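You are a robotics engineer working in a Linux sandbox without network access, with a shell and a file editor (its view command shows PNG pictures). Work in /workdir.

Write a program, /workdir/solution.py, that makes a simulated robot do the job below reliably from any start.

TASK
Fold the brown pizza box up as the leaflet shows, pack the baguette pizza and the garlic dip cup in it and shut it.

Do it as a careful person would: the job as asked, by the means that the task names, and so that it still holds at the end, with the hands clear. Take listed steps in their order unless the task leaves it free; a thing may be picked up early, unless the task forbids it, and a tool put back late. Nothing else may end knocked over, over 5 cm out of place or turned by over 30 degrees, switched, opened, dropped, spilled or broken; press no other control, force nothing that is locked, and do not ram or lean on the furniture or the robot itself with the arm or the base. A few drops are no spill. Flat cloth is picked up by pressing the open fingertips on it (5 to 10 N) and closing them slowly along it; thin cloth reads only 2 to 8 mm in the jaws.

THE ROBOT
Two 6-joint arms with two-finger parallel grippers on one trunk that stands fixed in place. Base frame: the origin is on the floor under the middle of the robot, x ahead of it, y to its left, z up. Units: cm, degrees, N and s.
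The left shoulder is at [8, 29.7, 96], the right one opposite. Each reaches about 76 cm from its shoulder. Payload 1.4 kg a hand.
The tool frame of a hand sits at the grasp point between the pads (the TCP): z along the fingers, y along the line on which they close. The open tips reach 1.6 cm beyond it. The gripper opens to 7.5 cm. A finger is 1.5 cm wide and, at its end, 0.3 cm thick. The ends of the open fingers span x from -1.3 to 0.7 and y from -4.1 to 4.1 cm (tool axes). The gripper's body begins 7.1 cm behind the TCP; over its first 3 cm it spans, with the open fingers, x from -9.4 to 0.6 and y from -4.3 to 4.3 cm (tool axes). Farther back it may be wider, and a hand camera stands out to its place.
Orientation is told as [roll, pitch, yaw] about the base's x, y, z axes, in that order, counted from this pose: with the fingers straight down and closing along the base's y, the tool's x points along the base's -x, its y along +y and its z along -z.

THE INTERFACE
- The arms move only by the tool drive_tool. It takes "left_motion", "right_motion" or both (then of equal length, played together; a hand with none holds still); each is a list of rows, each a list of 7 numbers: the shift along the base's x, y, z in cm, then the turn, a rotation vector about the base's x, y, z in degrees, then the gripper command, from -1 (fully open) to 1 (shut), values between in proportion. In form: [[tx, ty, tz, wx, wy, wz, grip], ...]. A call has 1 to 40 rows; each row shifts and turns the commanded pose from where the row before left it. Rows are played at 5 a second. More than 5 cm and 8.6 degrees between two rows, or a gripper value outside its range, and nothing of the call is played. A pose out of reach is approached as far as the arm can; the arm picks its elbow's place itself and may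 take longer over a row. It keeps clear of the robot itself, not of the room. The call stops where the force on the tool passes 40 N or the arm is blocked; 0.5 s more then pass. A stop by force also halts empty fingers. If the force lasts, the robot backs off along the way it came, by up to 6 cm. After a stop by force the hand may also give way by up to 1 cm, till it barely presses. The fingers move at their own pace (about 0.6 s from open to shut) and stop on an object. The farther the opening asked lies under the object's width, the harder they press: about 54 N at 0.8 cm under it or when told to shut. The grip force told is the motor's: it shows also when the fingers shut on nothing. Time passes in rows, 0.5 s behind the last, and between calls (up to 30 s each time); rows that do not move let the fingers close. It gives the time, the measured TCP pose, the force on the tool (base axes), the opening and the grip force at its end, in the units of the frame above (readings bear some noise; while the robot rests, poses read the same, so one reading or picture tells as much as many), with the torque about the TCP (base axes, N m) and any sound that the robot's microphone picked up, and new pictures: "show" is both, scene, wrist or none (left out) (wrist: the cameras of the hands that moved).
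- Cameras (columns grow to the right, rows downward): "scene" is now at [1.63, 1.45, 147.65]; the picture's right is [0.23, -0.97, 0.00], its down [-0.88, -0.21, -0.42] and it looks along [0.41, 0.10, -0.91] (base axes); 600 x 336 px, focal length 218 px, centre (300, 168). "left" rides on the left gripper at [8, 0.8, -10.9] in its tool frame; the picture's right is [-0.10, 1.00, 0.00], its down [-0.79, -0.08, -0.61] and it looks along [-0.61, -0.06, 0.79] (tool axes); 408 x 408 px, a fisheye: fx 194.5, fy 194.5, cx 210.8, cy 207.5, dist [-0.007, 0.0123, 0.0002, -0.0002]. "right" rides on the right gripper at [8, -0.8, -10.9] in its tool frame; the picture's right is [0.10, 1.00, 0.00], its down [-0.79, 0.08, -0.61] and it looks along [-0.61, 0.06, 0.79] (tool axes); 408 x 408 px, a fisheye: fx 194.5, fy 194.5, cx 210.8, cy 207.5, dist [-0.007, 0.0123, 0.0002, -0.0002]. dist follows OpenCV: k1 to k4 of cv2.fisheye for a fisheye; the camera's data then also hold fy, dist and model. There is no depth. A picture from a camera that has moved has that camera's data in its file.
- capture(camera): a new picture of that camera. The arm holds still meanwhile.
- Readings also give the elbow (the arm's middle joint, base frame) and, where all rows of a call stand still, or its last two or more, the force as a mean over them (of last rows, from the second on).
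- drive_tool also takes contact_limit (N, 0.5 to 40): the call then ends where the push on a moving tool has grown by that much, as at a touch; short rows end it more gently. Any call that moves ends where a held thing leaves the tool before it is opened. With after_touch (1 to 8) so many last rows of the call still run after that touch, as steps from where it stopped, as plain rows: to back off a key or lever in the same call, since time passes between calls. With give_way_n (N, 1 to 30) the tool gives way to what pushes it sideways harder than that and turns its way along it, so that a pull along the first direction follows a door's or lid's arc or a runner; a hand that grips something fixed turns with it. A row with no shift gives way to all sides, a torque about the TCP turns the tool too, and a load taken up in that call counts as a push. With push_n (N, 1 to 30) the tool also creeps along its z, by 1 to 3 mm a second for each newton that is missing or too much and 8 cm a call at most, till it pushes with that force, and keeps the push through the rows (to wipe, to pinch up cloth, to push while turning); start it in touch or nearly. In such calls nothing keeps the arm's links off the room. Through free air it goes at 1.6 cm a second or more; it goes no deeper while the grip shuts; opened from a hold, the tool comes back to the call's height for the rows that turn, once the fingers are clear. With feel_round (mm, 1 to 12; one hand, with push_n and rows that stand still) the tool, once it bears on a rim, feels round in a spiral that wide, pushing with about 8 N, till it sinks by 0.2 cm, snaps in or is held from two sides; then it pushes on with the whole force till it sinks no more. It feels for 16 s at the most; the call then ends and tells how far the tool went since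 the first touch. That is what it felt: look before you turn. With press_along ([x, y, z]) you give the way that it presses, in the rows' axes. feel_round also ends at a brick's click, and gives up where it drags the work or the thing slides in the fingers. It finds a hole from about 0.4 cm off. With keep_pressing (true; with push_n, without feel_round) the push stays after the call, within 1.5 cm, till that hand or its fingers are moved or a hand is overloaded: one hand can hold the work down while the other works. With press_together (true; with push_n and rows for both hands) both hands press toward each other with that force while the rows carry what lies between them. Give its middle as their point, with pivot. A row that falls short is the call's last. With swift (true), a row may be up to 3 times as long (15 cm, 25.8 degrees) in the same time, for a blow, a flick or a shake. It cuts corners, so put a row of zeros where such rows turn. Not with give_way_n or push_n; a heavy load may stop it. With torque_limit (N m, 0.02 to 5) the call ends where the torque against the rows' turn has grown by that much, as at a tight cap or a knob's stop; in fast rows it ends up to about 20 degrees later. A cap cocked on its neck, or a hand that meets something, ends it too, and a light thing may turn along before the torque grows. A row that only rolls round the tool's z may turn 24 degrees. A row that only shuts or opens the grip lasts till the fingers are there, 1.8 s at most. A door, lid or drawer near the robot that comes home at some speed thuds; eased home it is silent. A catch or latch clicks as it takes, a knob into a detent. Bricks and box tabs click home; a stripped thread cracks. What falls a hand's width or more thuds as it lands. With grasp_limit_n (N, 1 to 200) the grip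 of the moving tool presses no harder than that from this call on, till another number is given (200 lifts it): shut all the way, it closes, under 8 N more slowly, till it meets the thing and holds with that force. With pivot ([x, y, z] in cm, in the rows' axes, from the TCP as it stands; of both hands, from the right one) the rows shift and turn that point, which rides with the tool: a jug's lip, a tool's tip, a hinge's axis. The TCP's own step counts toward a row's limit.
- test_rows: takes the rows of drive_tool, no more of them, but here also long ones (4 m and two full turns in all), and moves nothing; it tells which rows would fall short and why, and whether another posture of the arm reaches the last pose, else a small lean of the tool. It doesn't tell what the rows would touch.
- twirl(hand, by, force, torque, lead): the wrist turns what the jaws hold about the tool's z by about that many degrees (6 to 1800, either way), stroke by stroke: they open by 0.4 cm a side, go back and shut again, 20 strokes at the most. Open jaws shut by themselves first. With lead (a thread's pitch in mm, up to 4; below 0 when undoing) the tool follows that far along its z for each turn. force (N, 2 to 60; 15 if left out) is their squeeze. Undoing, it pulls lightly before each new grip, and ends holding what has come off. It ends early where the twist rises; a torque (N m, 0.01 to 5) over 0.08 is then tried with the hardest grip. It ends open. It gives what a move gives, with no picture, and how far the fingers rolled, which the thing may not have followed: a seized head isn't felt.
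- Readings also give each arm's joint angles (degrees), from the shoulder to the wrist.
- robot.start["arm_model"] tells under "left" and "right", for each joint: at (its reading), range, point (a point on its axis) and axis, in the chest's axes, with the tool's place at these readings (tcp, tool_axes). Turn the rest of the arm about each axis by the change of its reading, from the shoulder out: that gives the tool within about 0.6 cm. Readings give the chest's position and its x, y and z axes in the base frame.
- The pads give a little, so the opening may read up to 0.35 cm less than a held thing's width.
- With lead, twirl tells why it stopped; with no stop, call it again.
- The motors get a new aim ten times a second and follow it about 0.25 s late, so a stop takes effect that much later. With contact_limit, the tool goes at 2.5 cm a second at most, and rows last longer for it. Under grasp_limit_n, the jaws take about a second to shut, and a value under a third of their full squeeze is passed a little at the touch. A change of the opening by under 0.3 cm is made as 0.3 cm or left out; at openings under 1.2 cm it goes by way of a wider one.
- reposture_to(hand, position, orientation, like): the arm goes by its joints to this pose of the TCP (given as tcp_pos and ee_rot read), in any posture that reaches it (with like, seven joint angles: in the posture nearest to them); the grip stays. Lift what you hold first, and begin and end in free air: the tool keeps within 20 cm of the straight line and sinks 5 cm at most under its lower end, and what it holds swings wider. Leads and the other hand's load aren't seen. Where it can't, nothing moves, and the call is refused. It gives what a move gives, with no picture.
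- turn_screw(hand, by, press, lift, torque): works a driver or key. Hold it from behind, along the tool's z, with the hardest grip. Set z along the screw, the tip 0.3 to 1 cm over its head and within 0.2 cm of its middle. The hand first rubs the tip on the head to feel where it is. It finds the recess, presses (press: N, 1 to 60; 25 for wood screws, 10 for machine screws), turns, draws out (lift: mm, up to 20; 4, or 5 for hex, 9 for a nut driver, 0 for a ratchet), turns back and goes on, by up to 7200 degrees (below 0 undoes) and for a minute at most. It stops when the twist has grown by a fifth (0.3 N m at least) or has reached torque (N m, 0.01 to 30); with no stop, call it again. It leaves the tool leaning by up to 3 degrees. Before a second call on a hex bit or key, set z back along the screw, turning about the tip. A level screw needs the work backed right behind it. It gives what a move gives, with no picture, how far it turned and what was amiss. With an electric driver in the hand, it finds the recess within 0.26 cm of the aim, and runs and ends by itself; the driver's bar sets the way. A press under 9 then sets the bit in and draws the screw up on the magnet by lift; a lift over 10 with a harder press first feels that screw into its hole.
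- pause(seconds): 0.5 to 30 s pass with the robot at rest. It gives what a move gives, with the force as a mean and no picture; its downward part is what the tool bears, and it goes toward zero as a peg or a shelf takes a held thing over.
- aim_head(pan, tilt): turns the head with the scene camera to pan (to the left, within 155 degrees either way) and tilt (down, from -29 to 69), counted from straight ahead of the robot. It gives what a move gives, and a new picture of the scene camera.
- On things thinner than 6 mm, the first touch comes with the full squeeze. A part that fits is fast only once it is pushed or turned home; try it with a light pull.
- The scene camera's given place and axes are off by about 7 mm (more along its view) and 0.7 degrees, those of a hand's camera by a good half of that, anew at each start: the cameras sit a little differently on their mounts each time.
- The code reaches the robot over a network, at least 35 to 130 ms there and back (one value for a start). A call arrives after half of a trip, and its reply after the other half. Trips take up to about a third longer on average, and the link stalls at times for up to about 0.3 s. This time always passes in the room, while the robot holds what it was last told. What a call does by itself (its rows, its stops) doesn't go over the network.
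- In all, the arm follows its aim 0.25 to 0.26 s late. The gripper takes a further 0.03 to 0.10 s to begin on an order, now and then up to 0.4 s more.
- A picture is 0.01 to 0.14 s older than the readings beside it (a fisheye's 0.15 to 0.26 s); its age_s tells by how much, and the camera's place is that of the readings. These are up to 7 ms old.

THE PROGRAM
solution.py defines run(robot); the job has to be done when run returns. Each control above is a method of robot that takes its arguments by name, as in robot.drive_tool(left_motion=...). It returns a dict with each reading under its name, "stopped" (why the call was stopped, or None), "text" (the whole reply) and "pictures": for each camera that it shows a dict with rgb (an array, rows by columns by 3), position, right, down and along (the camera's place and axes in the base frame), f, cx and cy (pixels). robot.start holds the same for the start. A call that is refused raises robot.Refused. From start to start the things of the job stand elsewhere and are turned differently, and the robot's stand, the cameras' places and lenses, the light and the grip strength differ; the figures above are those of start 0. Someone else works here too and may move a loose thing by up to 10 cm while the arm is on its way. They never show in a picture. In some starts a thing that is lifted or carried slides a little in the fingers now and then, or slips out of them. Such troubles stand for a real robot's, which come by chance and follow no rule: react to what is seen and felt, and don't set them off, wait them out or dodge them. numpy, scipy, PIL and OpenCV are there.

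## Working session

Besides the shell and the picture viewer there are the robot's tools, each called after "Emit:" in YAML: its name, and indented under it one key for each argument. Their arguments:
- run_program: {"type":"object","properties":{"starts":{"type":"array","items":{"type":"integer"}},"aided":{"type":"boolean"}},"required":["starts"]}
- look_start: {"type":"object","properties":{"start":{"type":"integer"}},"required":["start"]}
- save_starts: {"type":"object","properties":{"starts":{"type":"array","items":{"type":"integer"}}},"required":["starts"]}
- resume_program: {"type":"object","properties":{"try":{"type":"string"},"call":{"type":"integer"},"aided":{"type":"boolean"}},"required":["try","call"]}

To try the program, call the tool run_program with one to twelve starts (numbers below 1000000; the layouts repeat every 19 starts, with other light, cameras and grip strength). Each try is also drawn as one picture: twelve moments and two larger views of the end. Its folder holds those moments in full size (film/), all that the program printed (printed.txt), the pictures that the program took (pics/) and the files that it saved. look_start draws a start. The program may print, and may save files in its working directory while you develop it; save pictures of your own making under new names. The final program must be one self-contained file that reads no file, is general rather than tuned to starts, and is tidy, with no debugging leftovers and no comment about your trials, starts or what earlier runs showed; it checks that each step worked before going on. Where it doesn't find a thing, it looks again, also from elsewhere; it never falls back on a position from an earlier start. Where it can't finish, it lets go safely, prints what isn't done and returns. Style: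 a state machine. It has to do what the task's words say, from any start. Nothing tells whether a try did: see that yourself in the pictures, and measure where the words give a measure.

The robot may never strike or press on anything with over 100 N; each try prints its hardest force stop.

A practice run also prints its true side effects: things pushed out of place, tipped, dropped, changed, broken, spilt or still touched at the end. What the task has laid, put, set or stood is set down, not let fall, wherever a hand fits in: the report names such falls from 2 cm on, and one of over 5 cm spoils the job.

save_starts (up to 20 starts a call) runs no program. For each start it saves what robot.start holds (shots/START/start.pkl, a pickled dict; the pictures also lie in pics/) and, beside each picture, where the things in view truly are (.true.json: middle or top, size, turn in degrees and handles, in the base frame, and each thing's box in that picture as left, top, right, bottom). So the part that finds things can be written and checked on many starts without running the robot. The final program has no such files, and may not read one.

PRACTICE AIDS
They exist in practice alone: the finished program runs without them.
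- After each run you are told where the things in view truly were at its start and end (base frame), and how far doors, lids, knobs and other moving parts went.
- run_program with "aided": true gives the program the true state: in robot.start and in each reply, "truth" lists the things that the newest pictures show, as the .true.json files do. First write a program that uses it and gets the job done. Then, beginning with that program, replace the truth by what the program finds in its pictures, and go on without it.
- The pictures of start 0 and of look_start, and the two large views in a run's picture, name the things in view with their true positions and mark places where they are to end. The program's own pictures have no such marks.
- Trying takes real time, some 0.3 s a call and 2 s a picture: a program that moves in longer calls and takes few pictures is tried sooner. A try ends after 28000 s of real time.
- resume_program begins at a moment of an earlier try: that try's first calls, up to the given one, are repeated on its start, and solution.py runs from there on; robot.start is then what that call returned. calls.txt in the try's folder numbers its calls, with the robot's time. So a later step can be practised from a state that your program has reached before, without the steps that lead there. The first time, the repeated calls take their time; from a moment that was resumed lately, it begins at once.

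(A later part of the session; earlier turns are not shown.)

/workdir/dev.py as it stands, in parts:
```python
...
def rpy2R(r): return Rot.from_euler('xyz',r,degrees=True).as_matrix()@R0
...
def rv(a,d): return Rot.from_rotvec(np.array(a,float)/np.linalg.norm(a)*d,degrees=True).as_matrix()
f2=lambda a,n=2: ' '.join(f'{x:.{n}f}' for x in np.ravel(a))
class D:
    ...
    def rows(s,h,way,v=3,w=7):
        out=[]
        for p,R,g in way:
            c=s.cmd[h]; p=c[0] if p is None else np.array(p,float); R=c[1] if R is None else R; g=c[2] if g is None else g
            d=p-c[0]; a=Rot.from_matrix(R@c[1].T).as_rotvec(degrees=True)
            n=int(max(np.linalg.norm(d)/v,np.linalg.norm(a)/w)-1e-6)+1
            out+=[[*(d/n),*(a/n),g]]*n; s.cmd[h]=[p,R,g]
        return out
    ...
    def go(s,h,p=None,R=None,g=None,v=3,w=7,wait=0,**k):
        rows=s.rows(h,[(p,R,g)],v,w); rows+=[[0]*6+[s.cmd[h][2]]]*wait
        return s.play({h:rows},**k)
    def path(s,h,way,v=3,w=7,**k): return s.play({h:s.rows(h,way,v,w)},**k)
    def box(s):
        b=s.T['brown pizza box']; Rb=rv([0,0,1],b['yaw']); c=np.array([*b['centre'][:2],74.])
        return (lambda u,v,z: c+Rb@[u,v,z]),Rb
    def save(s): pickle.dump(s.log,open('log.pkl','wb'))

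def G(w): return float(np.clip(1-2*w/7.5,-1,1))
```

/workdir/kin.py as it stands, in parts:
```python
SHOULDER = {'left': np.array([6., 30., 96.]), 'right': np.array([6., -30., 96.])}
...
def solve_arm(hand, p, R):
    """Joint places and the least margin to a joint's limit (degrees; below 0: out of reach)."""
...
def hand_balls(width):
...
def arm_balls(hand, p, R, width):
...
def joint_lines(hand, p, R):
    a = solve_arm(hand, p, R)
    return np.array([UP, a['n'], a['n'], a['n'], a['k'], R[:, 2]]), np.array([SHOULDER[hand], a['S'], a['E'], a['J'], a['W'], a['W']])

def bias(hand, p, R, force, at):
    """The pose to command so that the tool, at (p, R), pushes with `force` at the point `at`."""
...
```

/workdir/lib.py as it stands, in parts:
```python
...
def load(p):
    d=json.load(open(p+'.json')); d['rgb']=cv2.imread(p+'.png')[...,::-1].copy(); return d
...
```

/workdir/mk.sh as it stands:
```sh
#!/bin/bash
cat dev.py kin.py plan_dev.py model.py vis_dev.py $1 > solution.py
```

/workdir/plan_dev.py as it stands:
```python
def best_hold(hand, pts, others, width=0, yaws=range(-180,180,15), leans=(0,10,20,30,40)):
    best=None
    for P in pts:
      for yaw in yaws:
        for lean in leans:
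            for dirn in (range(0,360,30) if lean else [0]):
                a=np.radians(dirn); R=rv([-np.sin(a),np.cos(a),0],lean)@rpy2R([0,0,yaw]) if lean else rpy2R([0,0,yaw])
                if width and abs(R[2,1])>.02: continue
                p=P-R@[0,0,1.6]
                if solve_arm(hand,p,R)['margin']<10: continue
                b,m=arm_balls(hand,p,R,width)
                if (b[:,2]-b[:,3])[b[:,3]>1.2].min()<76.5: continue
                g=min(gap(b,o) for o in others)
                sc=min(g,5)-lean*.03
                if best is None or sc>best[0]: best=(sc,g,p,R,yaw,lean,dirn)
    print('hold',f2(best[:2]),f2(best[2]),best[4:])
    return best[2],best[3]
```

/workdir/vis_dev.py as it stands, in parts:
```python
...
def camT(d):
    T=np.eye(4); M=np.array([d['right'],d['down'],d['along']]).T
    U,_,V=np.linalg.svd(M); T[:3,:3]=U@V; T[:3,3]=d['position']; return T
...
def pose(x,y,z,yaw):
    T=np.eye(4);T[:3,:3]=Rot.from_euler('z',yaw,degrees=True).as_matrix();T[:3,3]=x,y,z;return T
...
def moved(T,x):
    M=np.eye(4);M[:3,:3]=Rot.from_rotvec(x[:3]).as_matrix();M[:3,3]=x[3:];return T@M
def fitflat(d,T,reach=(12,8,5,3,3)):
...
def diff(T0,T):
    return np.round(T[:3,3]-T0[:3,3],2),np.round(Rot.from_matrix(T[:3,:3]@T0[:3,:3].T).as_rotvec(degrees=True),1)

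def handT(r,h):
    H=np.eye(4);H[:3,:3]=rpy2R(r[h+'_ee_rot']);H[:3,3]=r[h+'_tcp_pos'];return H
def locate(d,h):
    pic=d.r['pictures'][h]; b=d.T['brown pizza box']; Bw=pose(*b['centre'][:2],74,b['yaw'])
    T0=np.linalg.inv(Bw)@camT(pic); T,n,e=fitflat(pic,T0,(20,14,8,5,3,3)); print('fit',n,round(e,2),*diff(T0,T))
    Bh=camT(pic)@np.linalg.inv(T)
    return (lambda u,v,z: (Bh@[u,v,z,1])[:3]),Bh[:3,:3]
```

```bash
cd /workdir && cat e10.py | head -60; cut -c1-130 runs/017_start9/printed.txt; cat e11.py; cut -c1-150 runs/018_start9/printed.txt
```

```text
def run(robot):
    d=D(robot); B,Rb=d.box(); h='left'
    d.go('right',[25,-25,95],rpy2R([0,0,0]),1)
    def P(u,z,t,w,V=0,s=-1,g=None):
        R=Rb@rv([0,1,0],-s*t)@rpy2R([0,0,-90]); k=np.sign((Rb.T@R)[0,1])
        return B(s*u,V,z)-R@[0,-s*k*w/2,1.6],R,G(w) if g is None else g
    d.go(h,*P(8.3,3,0,5.8),wait=3,show='wrist')
    for lim,z in ((14,-4.6),(22,-4.6)):
        B,Rb=locate(d,h)
        d.go(h,*P(7.8,1.5,-3.5,6.2),wait=3,show='wrist')
        B,Rb=locate(d,h)
        d.go(h,*P(7.8,z,-3.5,6.2),v=.5)
        d.go(h,*P(8.0,z,-2.5,5.2))
        d.go(h,*P(8.3,z,-2.5,4.8,g=1),wait=4,show='wrist',grasp_limit_n=lim)
        for t in (4,8,12,18,28,38):
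            w=d.r['left_gripper_width']
            if w<3: break
            d.go(h,*P(13.35-w-.4,z,t,w,g=1),v=2,w=4,show='wrist',tag=f'T {t}')
        d.go(h,None,g=-1,show='wrist',tag='FREE',grasp_limit_n=200)
        d.go(h,*P(8.3,5,0,5.8),wait=3,show='wrist')
        if d.T['left side']['now']>5: break
    d.save()
#1  l e 0.1 -0.1 0.2 a 0 -0 1 F -2 0 0 w 7.50 g 0 | left front ear 55 box 43.7 9.8 0
fit 127 0.23 [0.95 0.17 0.4 ] [2.4 5.5 1.1]
#2  l e 0.3 -0.0 0.3 a -0 -0 1 F -0 2 0 w 7.50 g 0
#3  l e 0.1 0.1 3.2 a -0 1 1 F -5 3 20 w 7.50 g 0
#4  r e 0.0 -0.2 -0.1 a -0 -0 -0 F -1 -0 -1 w 0.00 g 41 | left front ear 55 box 43.8 9.8 1
fit 150 0.18 [ 0.59  1.91 -0.26] [-2.4  0.9 -2.4]
#5  r e 0.3 0.1 0.0 a -0 -0 -0 F 0 0 0 w 0.00 g 41 | left front ear 55 box 43.8 9.8 1
#6  r e -0.0 -0.2 0.1 a 0 -0 -0 F -1 -0 0 w 0.00 g 41
#7 AT -8 2.2 0 r e -0.0 -0.2 0.1 a 0 -0 -0 F 0 -1 1 w 0.00 g 41 | left front ear 83 box 43.8 9.8 1
#8 FREE r e 0.1 -0.0 -0.2 a -0 -0 -0 F 2 2 -1 w 0.00 g 41 | left front ear 55 box 43.8 9.8 1
#9  r e 0.1 -0.3 0.1 a 0 -0 -0 F 0 -1 0 w 0.00 g 41
#11 AT -8 2.2 15 r e 0.1 -0.2 0.1 a 0 -0 -0 F -1 -1 0 w 0.00 g 41 | left front ear 84 box 43.9 9.7 1
#12 FREE r e 0.0 -0.1 -0.1 a -0 -0 -0 F 2 1 -1 w 0.00 g 41 | left front ear 55 box 43.9 9.7 1
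#13  r e 0.1 -0.5 0.2 a -0 -0 -0 F 0 -2 -0 w 0.00 g 41
#14 AT -6.8 2 0 r e 0.1 -0.5 0.2 a -0 -0 -0 F 0 -2 1 w 0.00 g 41 | left front ear 102 box 43.9 9.7 1
#15 FREE r e 0.0 -0.1 -0.1 a -0 0 -0 F 1 0 -0 w 0.00 g 41 | left front ear 55 box 43.9 9.7 1
#16  r e 0.0 -0.5 0.4 a -1 -0 -0 F 2 -1 0 w 0.00 g 41
#17 AT -6.3 0.8 0 r e 0.0 -0.5 0.4 a -1 -0 -0 F 1 -2 1 w 0.00 g 40 | left front ear 124 box 43.9 9.7 1
#18 FREE r e 0.0 -0.2 -0.2 a -0 -0 -0 F 1 1 0 w 0.00 g 41 | left front ear 65 box 44.0 9.7 1
#19  r e 0.2 0.0 0.6 a 0 -0 -0 F 0 -1 1 w 0.00 g 41
#20 AT -6.3 -0.5 0 r e 0.2 0.0 0.6 a 0 -0 -0 F -0 -1 3 w 0.00 g 41 | left front ear 166 box 44.0 9.7 1
#21 FREE r e -0.1 -0.1 -0.3 a -0 -0 -0 F 2 1 -2 w 0.00 g 40 | left front ear 89 box 44.0 9.7 1
#22  r e 0.2 0.1 0.6 a 1 -0 -0 F 1 -1 2 w 0.00 g 41
#24 AT -6.3 -0.5 15 r e 0.2 0.1 0.5 a 1 -0 -0 F -1 -0 2 w 0.00 g 41 | left front ear 171 box 44.0 9.6 0
#25 FREE r e -0.2 -0.3 -0.1 a -0 0 -0 F 1 1 -0 w 0.00 g 40 | left front ear 103 box 44.0 9.6 0
def run(robot):
    d=D(robot); B,Rb=d.box()
    def H(u,v,z,lean=20):
        R=Rb@rv([1,0,0],-lean)@rpy2R([0,0,-90]); return B(u,v,z)-R@[0,0,1.6],R,-1
    d.go('left',*H(0,7,6),wait=3,show='wrist',grasp_limit_n=200)
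    B,Rb=locate(d,'left')
    d.go('left',*H(0,7,1),wait=2)
    d.go('left',*H(0,7,-2.5),v=.5,wait=1)
    B,Rb=d.box()
    def F(u,v,z,lean=15):
        R=Rb@rv([1,0,0],lean)@rpy2R([0,0,0]); return B(u,v,z)-R@[0,0,1.6],R,1
    d.go('right',*F(-11.2,-15,8),wait=3,show='wrist')
    B,Rb=locate(d,'right')
    d.go('right',*F(-11.2,-15,2.2),wait=2,show='wrist')
    for v,z,t in ((-8,2.2,0),(-8,2.2,15),(-6.8,2,0),(-6.3,.8,0),(-6.3,-.5,0),(-6.3,-.5,15)):
        d.path('right',[F(-11.2,-9.5,2.2),F(-11.2,max(v,-8),2.2),F(-11.2,v,z)],v=1)
        if t: robot.pause(seconds=t); d.n+=1
        d.go('right',wait=1,show='wrist',tag=f'AT {v} {z} {t}')
        d.path('right',[F(-11.2,-8,2.2),F(-11.2,-13,2.2)],v=1.5,show='wrist',tag='FREE')
    d.save()
#1  r e -0.1 0.1 0.1 a -0 -0 0 F 1 1 -1 w 0.00 g 39
#2  l e 0.1 -0.0 0.2 a -0 -0 0 F 1 0 1 w 5.81 g 0 |  box 43.5 11.6 -3
fit 108 0.22 [1.47 0.27 1.21] [4.3 4.2 1.8]
#3  l e -0.1 0.1 0.0 a 0 0 0 F 1 0 0 w 6.20 g 0 |  box 43.5 11.6 -3
fit 88 0.21 [0.82 0.88 0.43] [3.8 2.8 1.7]
#4  l e -0.5 0.9 4.3 a 4 1 0 F -5 0 34 w 6.20 g 0
#5  l e -0.4 0.8 4.4 a 5 -0 1 F -8 0 32 w 5.15 g 0
#6  l e -0.3 0.7 4.4 a 5 -0 1 F -7 -0 32 w 4.97 g 14 |  box 43.3 11.5 -3
#7 T 4 l e -0.5 0.8 4.3 a 5 -1 0 F -7 -2 25 w 4.95 g 13 | left side 7 box 43.3 11.5 -3
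#8 T 8 l e -0.4 0.9 4.2 a 5 -0 -0 F -5 -0 24 w 4.93 g 11 | left side 13 box 43.3 11.5 -3
#9 T 12 l e 0.3 0.8 4.0 a 4 -1 1 F -0 1 21 w 3.30 g 0 |  box 43.3 11.5 -3
#10 T 18 l e 1.5 0.5 3.9 a 3 -4 0 F 0 1 19 w 1.61 g 0 |  box 43.2 11.5 -3
#11 FREE l e -0.9 0.8 4.7 a 4 2 1 F -2 -1 23 w 7.41 g 0 |  box 43.1 11.5 -3
#12  l e -0.1 -0.0 0.3 a 0 0 -0 F 0 -1 -1 w 5.81 g 0 |  box 43.1 11.4 -3
fit 126 0.16 [0.8  0.53 0.55] [4.  2.9 2.5]
#13  l e -0.0 -0.1 0.4 a -0 0 0 F 0 0 0 w 6.20 g 0 |  box 43.1 11.4 -3
fit 94 0.13 [1.13 0.68 0.87] [4.1 3.7 2.3]
#14  l e -0.3 0.4 5.5 a 3 2 0 F -0 1 0 w 6.20 g 0 | stopped in row 13 (left hand): the force on the tool passed its limit at 41 N (the readings are fr
#15  l e -0.6 0.6 5.5 a 4 1 0 F -0 -0 1 w 5.21 g 0 | stopped in row 2 (left hand): the force on the tool passed its limit at 47 N (the readings are fr
#16  l e -1.1 1.4 5.4 a 6 1 1 F 0 -1 0 w 4.80 g 0 | stopped in row 3 (left hand): the force on the tool passed its limit at 47 N (the readings are fro
#17 T 4 l e 0.1 1.2 4.3 a 5 -1 1 F -6 -0 34 w 2.02 g 0 |  box 43.2 11.4 -3
#18 FREE l e -1.9 1.4 4.5 a 6 4 2 F -11 -1 37 w 7.37 g 0 |  box 43.5 11.5 -3
#19  l e 0.7 -0.6 -0.5 a -1 -1 0 F 0 -1 -0 w 5.76 g 0 |  box 43.5 11.5 -3
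```

```bash
cd /workdir
cat > e17.py <<'E'
def run(robot):
    d=D(robot); h='left'; F={h:d.box()}; s=-1
    d.go('right',[25,-25,95],rpy2R([0,0,0]),1)
    def P(u,z,t,w,g=None,f=(0,0),mid=0):
        B,Rb=F[h]
        R=Rb@rv([0,1,0],-s*t)@rpy2R([0,0,-90]); y=np.sign((Rb.T@R)[0,1])
        at=B(s*u,0,z); p=at-R@[0,-s*y*w/2,1.6]
        return *bias(h,p,R,Rb@[-s*f[0],0,-f[1]],at+R@[0,s*y*w*mid,0]),G(w) if g is None else g
    def tip():
        B,Rb=F[h]; T=handT(d.r,h); y=np.sign((Rb.T@T[:3,:3])[0,1]); q=Rb.T@((T@[0,-s*y*d.r[h+'_gripper_width']/2,1.6,1])[:3]-B(0,0,0))
        z=Rb.T@T[:3,2]; print('   tip',f2(q),'tilt',f2(np.degrees(np.arctan2(s*z[0],-z[2])),1)); return q
    d.go(h,*P(8.,4,0,6),wait=3,show='wrist')
    for lim,H,Z in ((16,6,28),(22,8,32),(30,8,32)):
        F[h]=locate(d,h)
        d.go(h,*P(8.,1.5,-3,6),wait=3,show='wrist')
        F[h]=locate(d,h)
        d.path(h,[P(8.,.3,-3,6),P(8.,.3,-3,6,f=(0,18),mid=.5)],v=.4); q=tip()
        d.go(h,*P(8.3,.3,-3,5.2,1,(0,18),.4),wait=4,grasp_limit_n=lim); q=tip(); u,z=s*q[0],q[2]; w=d.r[h+'_gripper_width']
        d.go(h,*P(u,z,-3,w,1,(H,Z),.2),v=.5,show='wrist'); tip()
        for t in (4,9,14,19,25,32,40):
            w=d.r[h+'_gripper_width']
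            if w<3.8: break
            d.go(h,*P(u,z,t,w,1,(H,Z),-.15),v=1,w=3,show='wrist',tag=f'T {t}'); tip()
        d.go(h,*P(u,z,t,7,None,(0,8)),v=1,show='wrist',tag='FREE',grasp_limit_n=200)
        d.go(h,*P(8.,4,0,6),wait=3,show='wrist')
        if d.T['left side']['now']>5: break
    d.save()
E
./mk.sh e17.py
```

```text
(no output)
```

Emit:
run_program:
  starts: [9]
  aided: true

```text
start 9: the program ran to its end; ended at 28 s after 15 calls; force stops 0; side effects: none; picture: runs/024_start9/film.png
truly, at the start (base frame, cm): brown pizza box middle [43.5, 11.6, 74.1], turned -3.0 degrees; baguette pizza middle [38.4, -13.2, 75.3], turned -17.0 degrees; brown pizza box inside top [43.5, 11.7, 74.3], turned -3.0 degrees; garlic dip cup middle [60.5, -10.7, 75.4], turned 27.0 degrees; brown pizza box left front ear middle [31.8, 0.2, 74.1], turned to -0.0 degrees (shut 90.0, open 0.0); brown pizza box inner wall middle [42.8, -5.1, 74.1], turned to 0.0 degrees (shut 90.0, open 0.0); brown pizza box wall top middle [42.9, -2.6, 74.1], turned to 0.0 degrees (shut 90.0, open 0.0); brown pizza box left side middle [32.3, 12.1, 74.1], turned to 0.0 degrees (shut 90.0, open 0.0); brown pizza box front wall middle [43.0, -0.1, 74.1], turned to -0.0 degrees (shut 90.0, open 0.0); brown pizza box left back ear middle [32.9, 23.7, 74.1], turned to 0.0 degrees (shut 90.0, open 0.0); brown pizza box back wall middle [44.1, 23.3, 74.1], turned to -0.0 degrees (shut 90.0, open 0.0); brown pizza box left lid wing middle [34.4, 35.2, 74.1], turned to 0.0 degrees (shut 90.0, open 0.0); brown pizza box right front ear middle [54.2, -0.9, 74.1], turned to -0.0 degrees (shut 90.0, open 0.0); brown pizza box lid middle [44.6, 34.5, 74.1], turned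 to 0.0 degrees (shut 90.0, open 0.0); brown pizza box right side middle [54.7, 11.0, 74.1], turned to 0.0 degrees (shut 90.0, open 0.0); brown pizza box right back ear middle [55.3, 22.7, 74.1], turned to 0.0 degrees (shut 90.0, open 0.0)
truly, at the end (base frame, cm): brown pizza box middle [45.3, 10.5, 74.2], turned -3.0 degrees; baguette pizza middle [38.4, -13.2, 75.3], turned -17.0 degrees; brown pizza box inside top [45.3, 10.6, 74.3], turned -3.0 degrees; garlic dip cup middle [60.5, -10.7, 75.4], turned 27.0 degrees; brown pizza box left side middle [34.2, 11.0, 74.6], turned to 12.7 degrees (shut 90.0, open 0.0); brown pizza box left back ear middle [34.8, 22.7, 74.6], turned to 0.0 degrees (shut 90.0, open 0.0); brown pizza box left front ear middle [33.6, -0.9, 74.6], turned to 0.0 degrees (shut 90.0, open 0.0); brown pizza box back wall middle [45.9, 22.2, 74.2], turned to -0.0 degrees (shut 90.0, open 0.0); brown pizza box front wall middle [44.7, -1.3, 74.2], turned to 0.1 degrees (shut 90.0, open 0.0); brown pizza box wall top middle [44.6, -3.7, 74.2], turned to -0.0 degrees (shut 90.0, open 0.0); brown pizza box left lid wing middle [36.3, 34.2, 74.2], turned to 0.0 degrees (shut 90.0, open 0.0); brown pizza box inner wall middle [44.4, -6.2, 74.2], turned to -0.0 degrees (shut 90.0, open 0.0); brown pizza box right side middle [56.5, 9.9, 74.2], turned to 0.0 degrees (shut 90.0, open 0.0); brown pizza box lid middle [46.5, 33.3, 74.2], turned to -0.0 degrees (shut 90.0, open 0.0); brown pizza box right back ear middle [57.1, 21.5, 74.2], turned to 0.0 degrees (shut 90.0, open 0.0); brown pizza box right front ear middle [55.9, -2.0, 74.2], turned to 0.0 degrees (shut 90.0, open 0.0)
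truly, parts that move: brown pizza box left front ear turns from 90 (shut) to 0 (open) degrees: -0 at the start, -0 to -0 on the way, 0 at the end; brown pizza box inner wall turns from 90 (shut) to 0 (open) degrees: 0 at the start, 0 to 0 on the way, -0 at the end; brown pizza box wall top turns from 90 (shut) to 0 (open) degrees: 0 at the start, 0 to 0 on the way, -0 at the end; brown pizza box left side turns from 90 (shut) to 0 (open) degrees: 0 at the start, 0 to 34.8 on the way, 12.7 at the end; brown pizza box front wall turns from 90 (shut) to 0 (open) degrees: -0 at the start, -0 to 0.1 on the way, 0.1 at the end; brown pizza box left back ear turns from 90 (shut) to 0 (open) degrees: 0 at the start, 0 to 0 on the way, 0 at the end; brown pizza box back wall turns from 90 (shut) to 0 (open) degrees: -0 at the start, -0 to 0.1 on the way, -0 at the end; brown pizza box left lid wing turns from 90 (shut) to 0 (open) degrees: 0 at the start, 0 to 0 on the way, 0 at the end
#1  r e -0.0 0.0 0.0 a -0 -0 0 F 1 0 -0 w 0.00 g 39
#2  l e 0.2 0.1 0.2 a -0 -0 0 F 1 0 1 w 6.01 g 0 |  box 43.5 11.6 -3
fit 114 0.23 [1.75 0.2  1.4 ] [4.4 4.9 1.7]
#3  l e -0.0 0.3 0.2 a 1 0 0 F -0 0 2 w 6.01 g 0 |  box 43.5 11.6 -3
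fit 84 0.19 [0.85 0.89 0.52] [3.9 2.9 1.7]
#4  l e 2.0 0.0 2.5 a 2 -5 0 F -2 1 16 w 5.98 g 0
   tip -8.38 0.43 0.22 tilt -2.1
#5  l e 2.2 -0.2 2.6 a 1 -6 1 F -1 1 16 w 4.25 g 10
   tip -9.11 0.32 0.25 tilt -2.4
#6  l e 0.3 1.4 3.1 a 5 -2 2 F -5 0 26 w 4.11 g 15 |  box 43.4 11.5 -3
   tip -9.06 0.52 0.19 tilt -3.4
#7 T 4 l e -0.6 1.9 3.3 a 6 -0 2 F -6 1 22 w 4.09 g 14 | left side 7 box 43.4 11.5 -3
   tip -8.98 0.64 0.02 tilt 3.2
#8 T 9 l e -1.9 2.5 3.4 a 7 3 3 F -6 2 22 w 4.07 g 13 | left side 12 box 43.4 11.5 -3
   tip -8.87 0.74 -0.09 tilt 7.9
#9 T 14 l e -3.2 3.1 3.7 a 9 7 3 F -5 3 22 w 4.05 g 15 | left side 17 box 43.4 11.5 -3
   tip -8.80 0.81 -0.25 tilt 13.1
#10 T 19 l e -4.6 3.7 4.1 a 10 10 3 F -8 3 22 w 4.05 g 14 | left side 22 box 43.4 11.5 -3
   tip -8.75 0.93 -0.38 tilt 17.6
#11 T 25 l e -6.1 4.2 4.7 a 11 13 4 F -8 3 24 w 4.00 g 13 | left side 28 box 43.4 11.5 -3
   tip -8.72 1.01 -0.58 tilt 23.4
#12 T 32 l e -7.7 4.8 5.8 a 14 18 5 F -8 3 22 w 3.87 g 14 | left side 35 box 43.5 11.5 -3
   tip -8.81 1.13 -0.76 tilt 30.7
#13 T 40 l e -6.1 4.0 6.7 a 12 15 4 F -0 0 23 w 1.28 g 0 | left side 14 box 45.6 10.5 -3
   tip -6.62 0.11 -1.13 tilt 31.7
#14 FREE l e 0.4 0.6 1.8 a 2 -1 -0 F 2 -1 7 w 6.95 g 0 | left side 14 box 45.5 10.5 -3
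#15  l e 0.1 -0.1 0.1 a 0 0 -0 F 0 -0 -0 w 5.94 g 0 | left side 13 box 45.3 10.5 -3
```

```bash
cd /workdir
cat > e18.py <<'E'
def run(robot):
    d=D(robot); B,Rb=d.box(); rng=np.random.default_rng(1); out=[]
    park={'left':[22,52,100],'right':[22,-52,100]}
    for h,o in (('left','right'),('right','left')):
        d.go(o,park[o],rpy2R([0,0,0]),1,v=5,w=8); n=0
        while n<14:
            a=rng.uniform(0,2*np.pi); R=rv([np.cos(a),np.sin(a),0],rng.uniform(0,40))@rpy2R([0,0,rng.uniform(-120,120)])
            p=B(rng.uniform(-14,12),rng.uniform(-18,15),rng.uniform(8,14))
            b,m=arm_balls(h,p,R,7.5); hb=np.vstack([b[:len(hand_balls(7.5))],b[-5:]])
            if m<15 or (hb[:,0]-hb[:,3]).min()<19 or (b[:,2]-b[:,3]).min()<79 or (b[:,0]+b[:,3]).max()>62: continue
            q0=solve_arm(h,*d.cmd[h][:2])['q']; q1=solve_arm(h,p,R)['q']
            if abs(q1[5]-q0[5])>110: continue
            d.rows(h,[]); rows=d.rows(h,[(p,R,-1)],4,8)+[[0]*6+[-1]]*2
            d.r=r=robot.drive_tool(**{h+'_motion':[[float(x) for x in y] for y in rows]},show='wrist'); n+=1
            if r['stopped'] or 'reach' in r['text']: d.cmd[h][:2]=np.array(r[h+'_tcp_pos']),rpy2R(r[h+'_ee_rot']); print('short')
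            out.append((h,r))
    pickle.dump((robot.start,out),open('cal.pkl','wb'))
E
./mk.sh e18.py
```

```text
(no output)
```

Emit:
run_program:
  starts: [9,14]
  aided: true

```text
start 9: the program ran to its end; ended at 81 s after 30 calls; force stops 0; side effects: none; picture: runs/025_start9/film.png
truly, at the start (base frame, cm): brown pizza box middle [43.5, 11.6, 74.1], turned -3.0 degrees; baguette pizza middle [38.4, -13.2, 75.3], turned -17.0 degrees; brown pizza box inside top [43.5, 11.7, 74.3], turned -3.0 degrees; garlic dip cup middle [60.5, -10.7, 75.4], turned 27.0 degrees; brown pizza box left front ear middle [31.8, 0.2, 74.1], turned to -0.0 degrees (shut 90.0, open 0.0); brown pizza box inner wall middle [42.8, -5.1, 74.1], turned to 0.0 degrees (shut 90.0, open 0.0); brown pizza box wall top middle [42.9, -2.6, 74.1], turned to 0.0 degrees (shut 90.0, open 0.0); brown pizza box left side middle [32.3, 12.1, 74.1], turned to 0.0 degrees (shut 90.0, open 0.0); brown pizza box front wall middle [43.0, -0.1, 74.1], turned to -0.0 degrees (shut 90.0, open 0.0); brown pizza box left back ear middle [32.9, 23.7, 74.1], turned to 0.0 degrees (shut 90.0, open 0.0); brown pizza box back wall middle [44.1, 23.3, 74.1], turned to -0.0 degrees (shut 90.0, open 0.0); brown pizza box left lid wing middle [34.4, 35.2, 74.1], turned to 0.0 degrees (shut 90.0, open 0.0); brown pizza box right front ear middle [54.2, -0.9, 74.1], turned to -0.0 degrees (shut 90.0, open 0.0); brown pizza box lid middle [44.6, 34.5, 74.1], turned to 0.0 degrees (shut 90.0, open 0.0); brown pizza box right side middle [54.7, 11.0, 74.1], turned to 0.0 degrees (shut 90.0, open 0.0); brown pizza box right back ear middle [55.3, 22.7, 74.1], turned to 0.0 degrees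 (shut 90.0, open 0.0)
truly, at the end (base frame, cm): brown pizza box middle [43.5, 11.6, 74.1], turned -3.0 degrees; baguette pizza middle [38.4, -13.2, 75.3], turned -17.0 degrees; brown pizza box inside top [43.5, 11.7, 74.3], turned -3.0 degrees; garlic dip cup middle [60.5, -10.7, 75.4], turned 27.0 degrees; brown pizza box right side middle [54.7, 11.0, 74.1], turned to 0.0 degrees (shut 90.0, open 0.0); brown pizza box right front ear middle [54.2, -0.9, 74.1], turned to -0.0 degrees (shut 90.0, open 0.0); brown pizza box front wall middle [43.0, -0.1, 74.1], turned to -0.0 degrees (shut 90.0, open 0.0); brown pizza box wall top middle [42.9, -2.6, 74.1], turned to 0.0 degrees (shut 90.0, open 0.0); brown pizza box inner wall middle [42.8, -5.1, 74.1], turned to 0.0 degrees (shut 90.0, open 0.0); brown pizza box right back ear middle [55.3, 22.7, 74.1], turned to 0.0 degrees (shut 90.0, open 0.0); brown pizza box back wall middle [44.1, 23.3, 74.1], turned to -0.0 degrees (shut 90.0, open 0.0); brown pizza box left side middle [32.3, 12.1, 74.1], turned to 0.0 degrees (shut 90.0, open 0.0); brown pizza box left front ear middle [31.8, 0.2, 74.1], turned to -0.0 degrees (shut 90.0, open 0.0); leaflet middle [72.9, 18.0, 87.3], turned -76.0 degrees; brown pizza box left back ear middle [32.9, 23.7, 74.1], turned to 0.0 degrees (shut 90.0, open 0.0); brown pizza box right lid wing middle [54.9, 34.3, 74.1], turned to 0.0 degrees (shut 90.0, open 0.0)
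truly, parts that move: brown pizza box left front ear turns from 90 (shut) to 0 (open) degrees: -0 at the start, -0 to -0 on the way, -0 at the end; brown pizza box inner wall turns from 90 (shut) to 0 (open) degrees: 0 at the start, 0 to 0 on the way, 0 at the end; brown pizza box wall top turns from 90 (shut) to 0 (open) degrees: 0 at the start, 0 to 0 on the way, 0 at the end; brown pizza box left side turns from 90 (shut) to 0 (open) degrees: 0 at the start, 0 to 0 on the way, 0 at the end; brown pizza box front wall turns from 90 (shut) to 0 (open) degrees: -0 at the start, -0 to -0 on the way, -0 at the end; brown pizza box left back ear turns from 90 (shut) to 0 (open) degrees: 0 at the start, 0 to 0 on the way, 0 at the end; brown pizza box back wall turns from 90 (shut) to 0 (open) degrees: -0 at the start, -0 to -0 on the way, -0 at the end; brown pizza box left lid wing turns from 90 (shut) to 0 (open) degrees: 0 at the start, 0 to 0 on the way, 0 at the end
#1  r e -0.3 0.1 -0.1 a -1 0 0 F -2 1 -2 w 0.00 g 39
#2  l e -0.1 -0.0 -0.1 a 0 0 -0 F -0 0 0 w 0.00 g 37

start 14: the program ran to its end; ended at 77 s after 30 calls; force stops 0; side effects: none; picture: runs/025_start14/film.png
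truly, at the start (base frame, cm): brown pizza box middle [42.3, 7.5, 74.1], turned 5.0 degrees; baguette pizza middle [42.9, -18.7, 75.3], turned 151.0 degrees; brown pizza box inside top [42.3, 7.6, 74.3], turned 5.0 degrees; garlic dip cup middle [59.8, -13.9, 75.4], turned -13.0 degrees; brown pizza box left side middle [31.2, 6.5, 74.1], turned to 0.0 degrees (shut 90.0, open 0.0); brown pizza box left back ear middle [30.2, 18.1, 74.1], turned to 0.0 degrees (shut 90.0, open 0.0); brown pizza box back wall middle [41.3, 19.2, 74.1], turned to -0.0 degrees (shut 90.0, open 0.0); brown pizza box left front ear middle [32.2, -5.4, 74.1], turned to -0.0 degrees (shut 90.0, open 0.0); brown pizza box left lid wing middle [30.1, 29.7, 74.1], turned to 0.0 degrees (shut 90.0, open 0.0); brown pizza box inner wall middle [43.8, -9.1, 74.1], turned to 0.0 degrees (shut 90.0, open 0.0); brown pizza box front wall middle [43.4, -4.2, 74.1], turned to -0.0 degrees (shut 90.0, open 0.0); brown pizza box lid middle [40.4, 30.3, 74.1], turned to 0.0 degrees (shut 90.0, open 0.0); brown pizza box wall top middle [43.6, -6.7, 74.1], turned to 0.0 degrees (shut 90.0, open 0.0); brown pizza box right side middle [53.5, 8.4, 74.1], turned to 0.0 degrees (shut 90.0, open 0.0); brown pizza box right back ear middle [52.5, 20.1, 74.1], turned to 0.0 degrees (shut 90.0, open 0.0); brown pizza box right lid wing middle [50.6, 31.5, 74.1], turned to 0.0 degrees (shut 90.0, open 0.0)
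truly, at the end (base frame, cm): brown pizza box middle [42.3, 7.5, 74.1], turned 5.0 degrees; baguette pizza middle [42.9, -18.7, 75.3], turned 151.0 degrees; brown pizza box inside top [42.3, 7.6, 74.3], turned 5.0 degrees; garlic dip cup middle [59.8, -13.9, 75.4], turned -13.0 degrees; brown pizza box left front ear middle [32.2, -5.4, 74.1], turned to -0.0 degrees (shut 90.0, open 0.0); brown pizza box front wall middle [43.4, -4.2, 74.1], turned to -0.0 degrees (shut 90.0, open 0.0); brown pizza box wall top middle [43.6, -6.7, 74.1], turned to 0.0 degrees (shut 90.0, open 0.0); brown pizza box left side middle [31.2, 6.5, 74.1], turned to 0.0 degrees (shut 90.0, open 0.0); brown pizza box inner wall middle [43.8, -9.1, 74.1], turned to 0.0 degrees (shut 90.0, open 0.0); brown pizza box right front ear middle [54.5, -3.4, 74.1], turned to -0.0 degrees (shut 90.0, open 0.0); brown pizza box right side middle [53.5, 8.4, 74.1], turned to 0.0 degrees (shut 90.0, open 0.0); brown pizza box left back ear middle [30.2, 18.1, 74.1], turned to 0.0 degrees (shut 90.0, open 0.0); brown pizza box back wall middle [41.3, 19.2, 74.1], turned to -0.0 degrees (shut 90.0, open 0.0); brown pizza box right back ear middle [52.5, 20.1, 74.1], turned to 0.0 degrees (shut 90.0, open 0.0); brown pizza box lid flap middle [39.4, 41.0, 74.1], turned to 0.0 degrees (shut 90.0, open 0.0); brown pizza box left lid wing middle [30.1, 29.7, 74.1], turned to 0.0 degrees (shut 90.0, open 0.0)
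truly, parts that move: brown pizza box left side turns from 90 (shut) to 0 (open) degrees: 0 at the start, 0 to 0 on the way, 0 at the end; brown pizza box left back ear turns from 90 (shut) to 0 (open) degrees: 0 at the start, 0 to 0 on the way, 0 at the end; brown pizza box back wall turns from 90 (shut) to 0 (open) degrees: -0 at the start, -0 to -0 on the way, -0 at the end; brown pizza box left front ear turns from 90 (shut) to 0 (open) degrees: -0 at the start, -0 to -0 on the way, -0 at the end; brown pizza box left lid wing turns from 90 (shut) to 0 (open) degrees: 0 at the start, 0 to 0 on the way, 0 at the end; brown pizza box inner wall turns from 90 (shut) to 0 (open) degrees: 0 at the start, 0 to 0 on the way, 0 at the end; brown pizza box front wall turns from 90 (shut) to 0 (open) degrees: -0 at the start, -0 to -0 on the way, -0 at the end; brown pizza box lid turns from 90 (shut) to 0 (open) degrees: 0 at the start, 0 to 0 on the way, 0 at the end
#1  r e -0.1 0.1 -0.1 a -0 0 -0 F -2 2 -1 w 0.00 g 42
#2  l e -0.2 0.1 0.1 a 0 -0 0 F 1 -0 0 w 0.00 g 38
```

```bash
cd /workdir && cat > cal1.py <<'E'
import sys
exec(''.join(open(f).read() for f in('dev.py','kin.py','model.py','vis_dev.py')))
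res={}
for run in ('025_start9','025_start14'):
    st,out=pickle.load(open(f'runs/{run}/cal.pkl','rb'))
    t=st['truth']; t=t['things'] if isinstance(t,dict) else t
    b=[a for a in t if a['name']=='brown pizza box'][0]; Bw=pose(*b['centre'][:2],74,b['yaw']); print(b['centre'],b['yaw'])
    for h,r in out:
        pic=r['pictures'][h]; T0=np.linalg.inv(Bw)@camT(pic); T,n,e=fitflat(pic,T0,(30,24,20,14,8,5,3,3))
        print(h,n,round(e,2),*diff(T0,T))
        res.setdefault((run,h),[]).append(dict(H=handT(r,h),C=camT(pic),T=Bw@T,n=n,e=e,q=r[h+'_joint angles']))
pickle.dump(res,open('cal.pkl','wb'))
print(st['arm_model']['left'])
E
python3 cal1.py
```

```text
[43.5, 11.6, 74.1] -3.0
left 166 0.23 [1.03 0.54 0.04] [3.2 3.1 1.7]
left 193 0.2 [1.46 0.51 0.91] [3.2 2.5 1.3]
left 158 0.22 [ 0.8   0.57 -0.53] [2.4 4.1 2. ]
left 186 0.2 [0.56 1.11 0.01] [1.6 3.3 1.2]
left 171 0.19 [1.13 0.8  0.7 ] [3.9 1.4 1.7]
left 202 0.25 [0.87 0.7  0.89] [2.1 3.9 1.7]
left 217 0.19 [ 1.28  0.85 -0.23] [1.5 5.2 1.6]
left 192 0.16 [0.71 0.84 0.09] [2.4 4.1 2. ]
left 151 0.24 [0.59 0.47 0.03] [1.4 3.4 1.6]
left 226 0.23 [1.29 0.5  0.92] [1.7 3.8 1.6]
left 183 0.2 [0.65 1.02 0.47] [1.6 3.3 1.3]
left 147 0.2 [0.9  0.58 0.21] [1.9 3.8 1.5]
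left 78 0.09 [0.37 1.44 0.21] [2.8 4.3 1.5]
left 107 0.21 [1.39 0.29 0.9 ] [1.  4.9 1.4]
right 113 0.24 [ 1.11  5.09 -3.9 ] [ 0.3  0.1 -2.9]
right 223 0.1 [ 0.8   0.14 -0.04] [-2.2  2.4 -2.6]
right 211 0.21 [0.5  0.08 0.38] [-2.2  1.4 -2.7]
right 147 0.1 [ 0.23 -0.3  -0.42] [-1.3  2.  -2. ]
right 163 0.19 [ 0.14 -0.08  0.37] [-1.9  1.9 -2.5]
right 141 0.17 [ 0.77 -0.3  -0.29] [-0.8  2.1 -2. ]
right 117 0.14 [-0.1  -0.32  0.01] [-1.1  1.1 -2.5]
right 224 0.2 [0.78 0.35 0.3 ] [-2.8  1.4 -2.8]
right 153 0.17 [ 0.82 -0.13 -0.4 ] [-1.9  1.9 -1.9]
right 181 0.12 [-0.1  -0.38 -0.01] [-1.5  2.3 -2.7]
right 193 0.2 [ 0.28 -0.24 -0.18] [-1.7  1.9 -2.1]
right 205 0.2 [0.36 0.13 0.26] [-1.6  1.7 -2.4]
right 217 0.14 [0.54 0.35 0.43] [-2.5  1.7 -2.5]
right 153 0.19 [ 0.18 -0.11 -0.38] [-1.2  1.3 -1.9]
[42.3, 7.5, 74.1] 5.0
left 170 0.22 [ 0.97  0.67 -0.14] [ 0.6  3.2 -0.6]
left 191 0.22 [ 1.25  1.62 -0.31] [ 2.8  3.4 -1.2]
left 166 0.21 [ 1.    0.21 -0.09] [ 2.   3.1 -0.5]
left 212 0.17 [ 1.67  0.78 -1.  ] [ 2.1  3.2 -0.6]
left 166 0.1 [ 1.27  0.67 -0.53] [ 2.8  2.7 -0.6]
left 154 0.29 [ 0.64  1.09 -0.54] [ 0.9  3.3 -0.6]
left 221 0.23 [1.48 0.65 0.02] [ 1.1  3.5 -0.4]
left 191 0.22 [ 1.3   1.37 -0.02] [ 2.4  3.6 -0.9]
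left 121 0.14 [ 1.14  0.98 -0.11] [1.3 4.1 0. ]
left 151 0.23 [ 1.12  1.19 -0.45] [ 1.1  3.3 -0.5]
left 159 0.24 [ 1.32  0.52 -0.59] [ 3.5  1.9 -0.2]
left 141 0.28 [ 0.34  0.06 -1.21] [ 1.7  3.6 -0.2]
left 70 0.09 [ 1.18  0.82 -0.39] [ 3.8  2.8 -0.4]
left 134 0.2 [ 1.52  0.05 -0.03] [ 1.1  4.6 -0.6]
right 146 0.29 [ 0.08 -0.05  0.68] [-2.1 -0.2  1.5]
right 181 0.21 [0.23 0.08 0.56] [-2.4  0.1  1.5]
right 181 0.1 [-0.58 -0.05 -0.41] [-1.9 -0.8  1.5]
right 152 0.22 [-0.92 -0.02 -0.18] [-1.4 -0.5  2.1]
right 203 0.12 [-0.64 -0.43 -0.48] [-2.1 -0.7  1.5]
right 170 0.2 [ 0.21 -0.42 -0.1 ] [-2.7 -0.5  1.2]
right 159 0.21 [-0.05 -0.12  0.26] [-2.8 -0.8  1.6]
right 158 0.18 [0.25 0.46 0.55] [-2.8 -0.8  1.8]
right 216 0.22 [ 0.06 -0.07  0.52] [-2.6  0.1  1.5]
right 164 0.12 [-0.01  0.    0.61] [-3.  -0.6  1.1]
right 150 0.14 [ 0.45 -0.02  0.47] [-1.7 -0.5  1.8]
right 126 0.17 [0.28 0.12 0.8 ] [-2.6  0.   0.8]
right 98 0.11 [-0.04  0.23  0.65] [-1.7 -0.6  1.6]
right 226 0.18 [ 0.   -0.1   0.32] [-2.   0.3  1.5]
{'at': [32.21, 17.74, 0.0, 90.33, 71.27, 89.71, 32.09], 'range': [[-148.0, 173.0], [-88.0, 118.0], [0.0, 0.0], [2.0, 175.0], [-88.0, 88.0], [2.0, 178.0], [-118.0, 118.0]], 'point': [[6.0, 30.0, -4.09], [7.69, 28.93, 0.0], [7.69, 28.93, 0.0], [14.5, 24.64, 25.14], [35.78, 11.24, 23.25], [39.19, 9.09, 15.9], [35.88, 11.15, 12.32]], 'axis': [[0.0, 0.0, -1.0], [0.5331, 0.8461, 0.0], [0.0, 0.0, 0.0], [0.5331, 0.8461, 0.0], [0.5331, 0.8461, 0.0], [0.846, -0.533, 0.0116], [-0.007, 0.0105, 0.9999]], 'slides': [False, False, False, False, False, False, False], 'tcp': [31.57, 11.03, -0.81], 'tool_axes': [[-1.0, 0.0021, -0.0071], [0.0022, 0.9999, -0.0105], [0.007, -0.0105, -0.9999]]}
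```

```bash
cd /workdir && cat > cal2.py <<'E'
exec(''.join(open(f).read() for f in('dev.py','kin.py','model.py','vis_dev.py')))
res=pickle.load(open('cal.pkl','rb'))
def grav(h,H):
    p,R=H[:3,3],H[:3,:3]; ax,pt=joint_lines(h,p,R); a=solve_arm(h,p,R)
    t=np.zeros(6)
    for m,c,n in ((1.,p+R@[-3.5,0,-12],6),(.4,a['W'],4),(1.,(a['K']+2*a['J'])/3,3),(1.5,(a['S']+2*a['E'])/3,2)):
        t[:n]+=(np.cross(c-pt,[0,0,-9.81*m])*ax).sum(1)[:n]/100
    return t
def true(h,H,dq):
    p,R=H[:3,3],H[:3,:3]; ax,pt=joint_lines(h,p,R)
    for x,o,q in zip(ax[::-1],pt[::-1],dq[::-1]):
        M=Rot.from_rotvec(x*np.radians(q)).as_matrix(); p,R=o+M@(p-o),M@R
    T=np.eye(4);T[:3,:3]=R;T[:3,3]=p;return T
for key,L in res.items():
    h=key[1]; L=[l for l in L if np.linalg.norm(l['T'][:3,3]-l['C'][:3,3])<3 and l['n']>100]
    for l in L: l['g']=grav(h,l['H'])
    for mode in (0,1,2):
        def f(x,prior=1):
            r=[]
            for l in L:
                dq=x[:6].copy()
                if mode>0: dq+=l['g']*np.r_[x[12],x[12],x[13],x[14],x[14],x[14]]
                if mode>1: dq+=np.tanh(l['g']/.15)*np.r_[0,0,0,x[15],x[16],x[17]]
                X=np.linalg.inv(l['H'])@l['C']
                Ht=true(h,l['H'],dq); Hm=l['T']@np.linalg.inv(moved(X,np.r_[np.radians(x[6:9]),x[9:12]]))
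                r+=[*((Ht-Hm)[:3,3]/.15),*(Rot.from_matrix(Ht[:3,:3]@Hm[:3,:3].T).as_rotvec(degrees=True)/.5)]
            return np.r_[r,x[:6]/2,x[6:9]/.4,x[9:12]/.3,x[12:]/3]
        s=least_squares(f,np.zeros(18)); r=s.fun[:6*len(L)].reshape(-1,6)
        print(key,mode,'pos',f2(r[:,:3].std(0)*.15),'rot',f2(r[:,3:].std(0)*.5),'| off',f2(s.x[:6],1),'| cam',f2(s.x[6:12],1),'|',f2(s.x[12:]))
E
python3 cal2.py
```

```text
('025_start9', 'left') 0 pos 0.25 0.34 0.25 rot 0.40 0.55 0.25 | off 1.2 3.5 -4.5 5.1 0.9 -0.4 | cam 0.0 0.1 -0.2 0.4 0.3 -0.3 | 0.00 0.00 0.00 0.00 0.00 0.00
('025_start9', 'left') 1 pos 0.18 0.34 0.15 rot 0.53 0.45 0.23 | off 1.1 4.6 -5.0 5.6 1.0 -0.4 | cam 0.1 0.0 -0.2 0.4 0.1 -0.1 | -0.14 0.03 1.03 0.00 0.00 0.00
('025_start9', 'left') 2 pos 0.16 0.34 0.15 rot 0.61 0.39 0.24 | off 1.2 4.7 -5.1 5.6 1.0 -0.4 | cam -0.0 -0.0 -0.3 0.4 0.1 -0.1 | -0.15 0.04 1.00 0.02 -0.40 0.24
('025_start9', 'right') 0 pos 0.16 0.18 0.09 rot 0.28 0.36 0.18 | off -0.8 2.0 -2.9 3.5 0.0 1.5 | cam -0.1 -0.3 -0.2 -0.1 0.2 0.1 | 0.00 0.00 0.00 0.00 0.00 0.00
('025_start9', 'right') 1 pos 0.14 0.15 0.11 rot 0.31 0.28 0.18 | off -0.8 1.1 -1.2 3.6 -0.0 1.6 | cam -0.0 -0.4 -0.2 -0.1 -0.0 0.3 | 0.06 -0.38 1.49 0.00 0.00 0.00
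('025_start9', 'right') 2 pos 0.14 0.14 0.11 rot 0.33 0.29 0.13 | off -0.8 1.1 -1.2 3.5 -0.0 1.7 | cam -0.0 -0.4 -0.2 -0.1 0.0 0.3 | 0.06 -0.38 1.27 0.16 0.02 -0.58
('025_start14', 'left') 0 pos 0.25 0.39 0.22 rot 0.26 0.54 0.27 | off 1.5 2.5 -3.0 4.0 -0.2 1.8 | cam 0.1 -0.2 -0.0 -0.1 0.2 0.7 | 0.00 0.00 0.00 0.00 0.00 0.00
('025_start14', 'left') 1 pos 0.19 0.39 0.14 rot 0.42 0.42 0.25 | off 1.5 3.5 -3.3 4.4 -0.2 1.9 | cam 0.2 -0.2 -0.0 -0.1 0.0 0.8 | -0.12 -0.02 1.06 0.00 0.00 0.00
('025_start14', 'left') 2 pos 0.16 0.37 0.14 rot 0.53 0.37 0.27 | off 1.5 3.7 -3.0 4.4 -0.3 1.9 | cam 0.0 -0.3 -0.0 -0.1 0.1 0.7 | -0.11 -0.09 0.63 0.24 -0.53 1.06
('025_start14', 'right') 0 pos 0.12 0.12 0.14 rot 0.25 0.34 0.32 | off 0.6 0.9 -0.9 1.0 -1.7 -1.4 | cam 0.2 0.1 0.1 -0.2 0.2 -0.4 | 0.00 0.00 0.00 0.00 0.00 0.00
('025_start14', 'right') 1 pos 0.12 0.10 0.13 rot 0.24 0.32 0.32 | off 0.6 0.0 -1.1 1.1 -1.7 -1.4 | cam 0.3 0.1 0.1 -0.1 0.1 -0.2 | 0.05 0.06 0.51 0.00 0.00 0.00
('025_start14', 'right') 2 pos 0.12 0.10 0.13 rot 0.22 0.33 0.32 | off 0.6 0.1 -1.0 1.1 -1.7 -1.4 | cam 0.2 0.1 0.1 -0.1 0.1 -0.3 | 0.05 0.04 0.33 0.11 -0.09 0.12
```

```bash
cd /workdir && python3 - <<'E'
s=open('cal2.py').read()
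s=s.replace("if mode>1: dq+=np.tanh(l['g']/.15)*np.r_[0,0,0,x[15],x[16],x[17]]","pass")
s=s.replace("Ht=true(h,l['H'],dq);","Ht=true(h,l['H'],dq)\n                if mode>1:\n                    M=np.eye(4);M[:3,:3]=Rot.from_rotvec(np.r_[x[15:17],0],degrees=True).as_matrix();M[:3,3]=SHOULDER[h]-M[:3,:3]@SHOULDER[h]+x[17:20];Ht=M@Ht\n               ")
s=s.replace("np.zeros(18)","np.zeros(20)").replace("(0,1,2)","(2,)")
open('cal3.py','w').write(s)
E
python3 cal3.py
```

```text
('025_start9', 'left') 2 pos 0.07 0.09 0.06 rot 0.17 0.32 0.17 | off -0.4 1.5 -0.9 4.1 0.1 -1.8 | cam -0.2 -0.1 -0.3 0.4 0.2 -0.0 | -0.01 0.23 0.58 0.19 -1.37 1.95 0.33 0.01
('025_start9', 'right') 2 pos 0.11 0.06 0.04 rot 0.20 0.24 0.13 | off -0.7 -0.9 -0.4 2.3 0.2 1.8 | cam -0.2 -0.4 -0.2 -0.1 0.1 0.1 | 0.04 0.10 0.48 -0.79 0.18 0.72 0.55 0.07
('025_start14', 'left') 2 pos 0.11 0.11 0.07 rot 0.20 0.44 0.29 | off 0.2 1.2 -1.4 3.5 -1.1 0.6 | cam -0.1 -0.2 -0.1 -0.1 0.2 0.7 | 0.02 0.27 0.32 0.24 -1.15 1.50 0.36 -0.19
('025_start14', 'right') 2 pos 0.11 0.09 0.09 rot 0.21 0.31 0.19 | off 0.3 0.2 -0.9 0.4 -0.8 -1.5 | cam 0.2 0.1 0.1 -0.2 0.1 -0.3 | 0.02 0.22 0.23 -0.64 -0.78 -0.00 0.30 0.25
```

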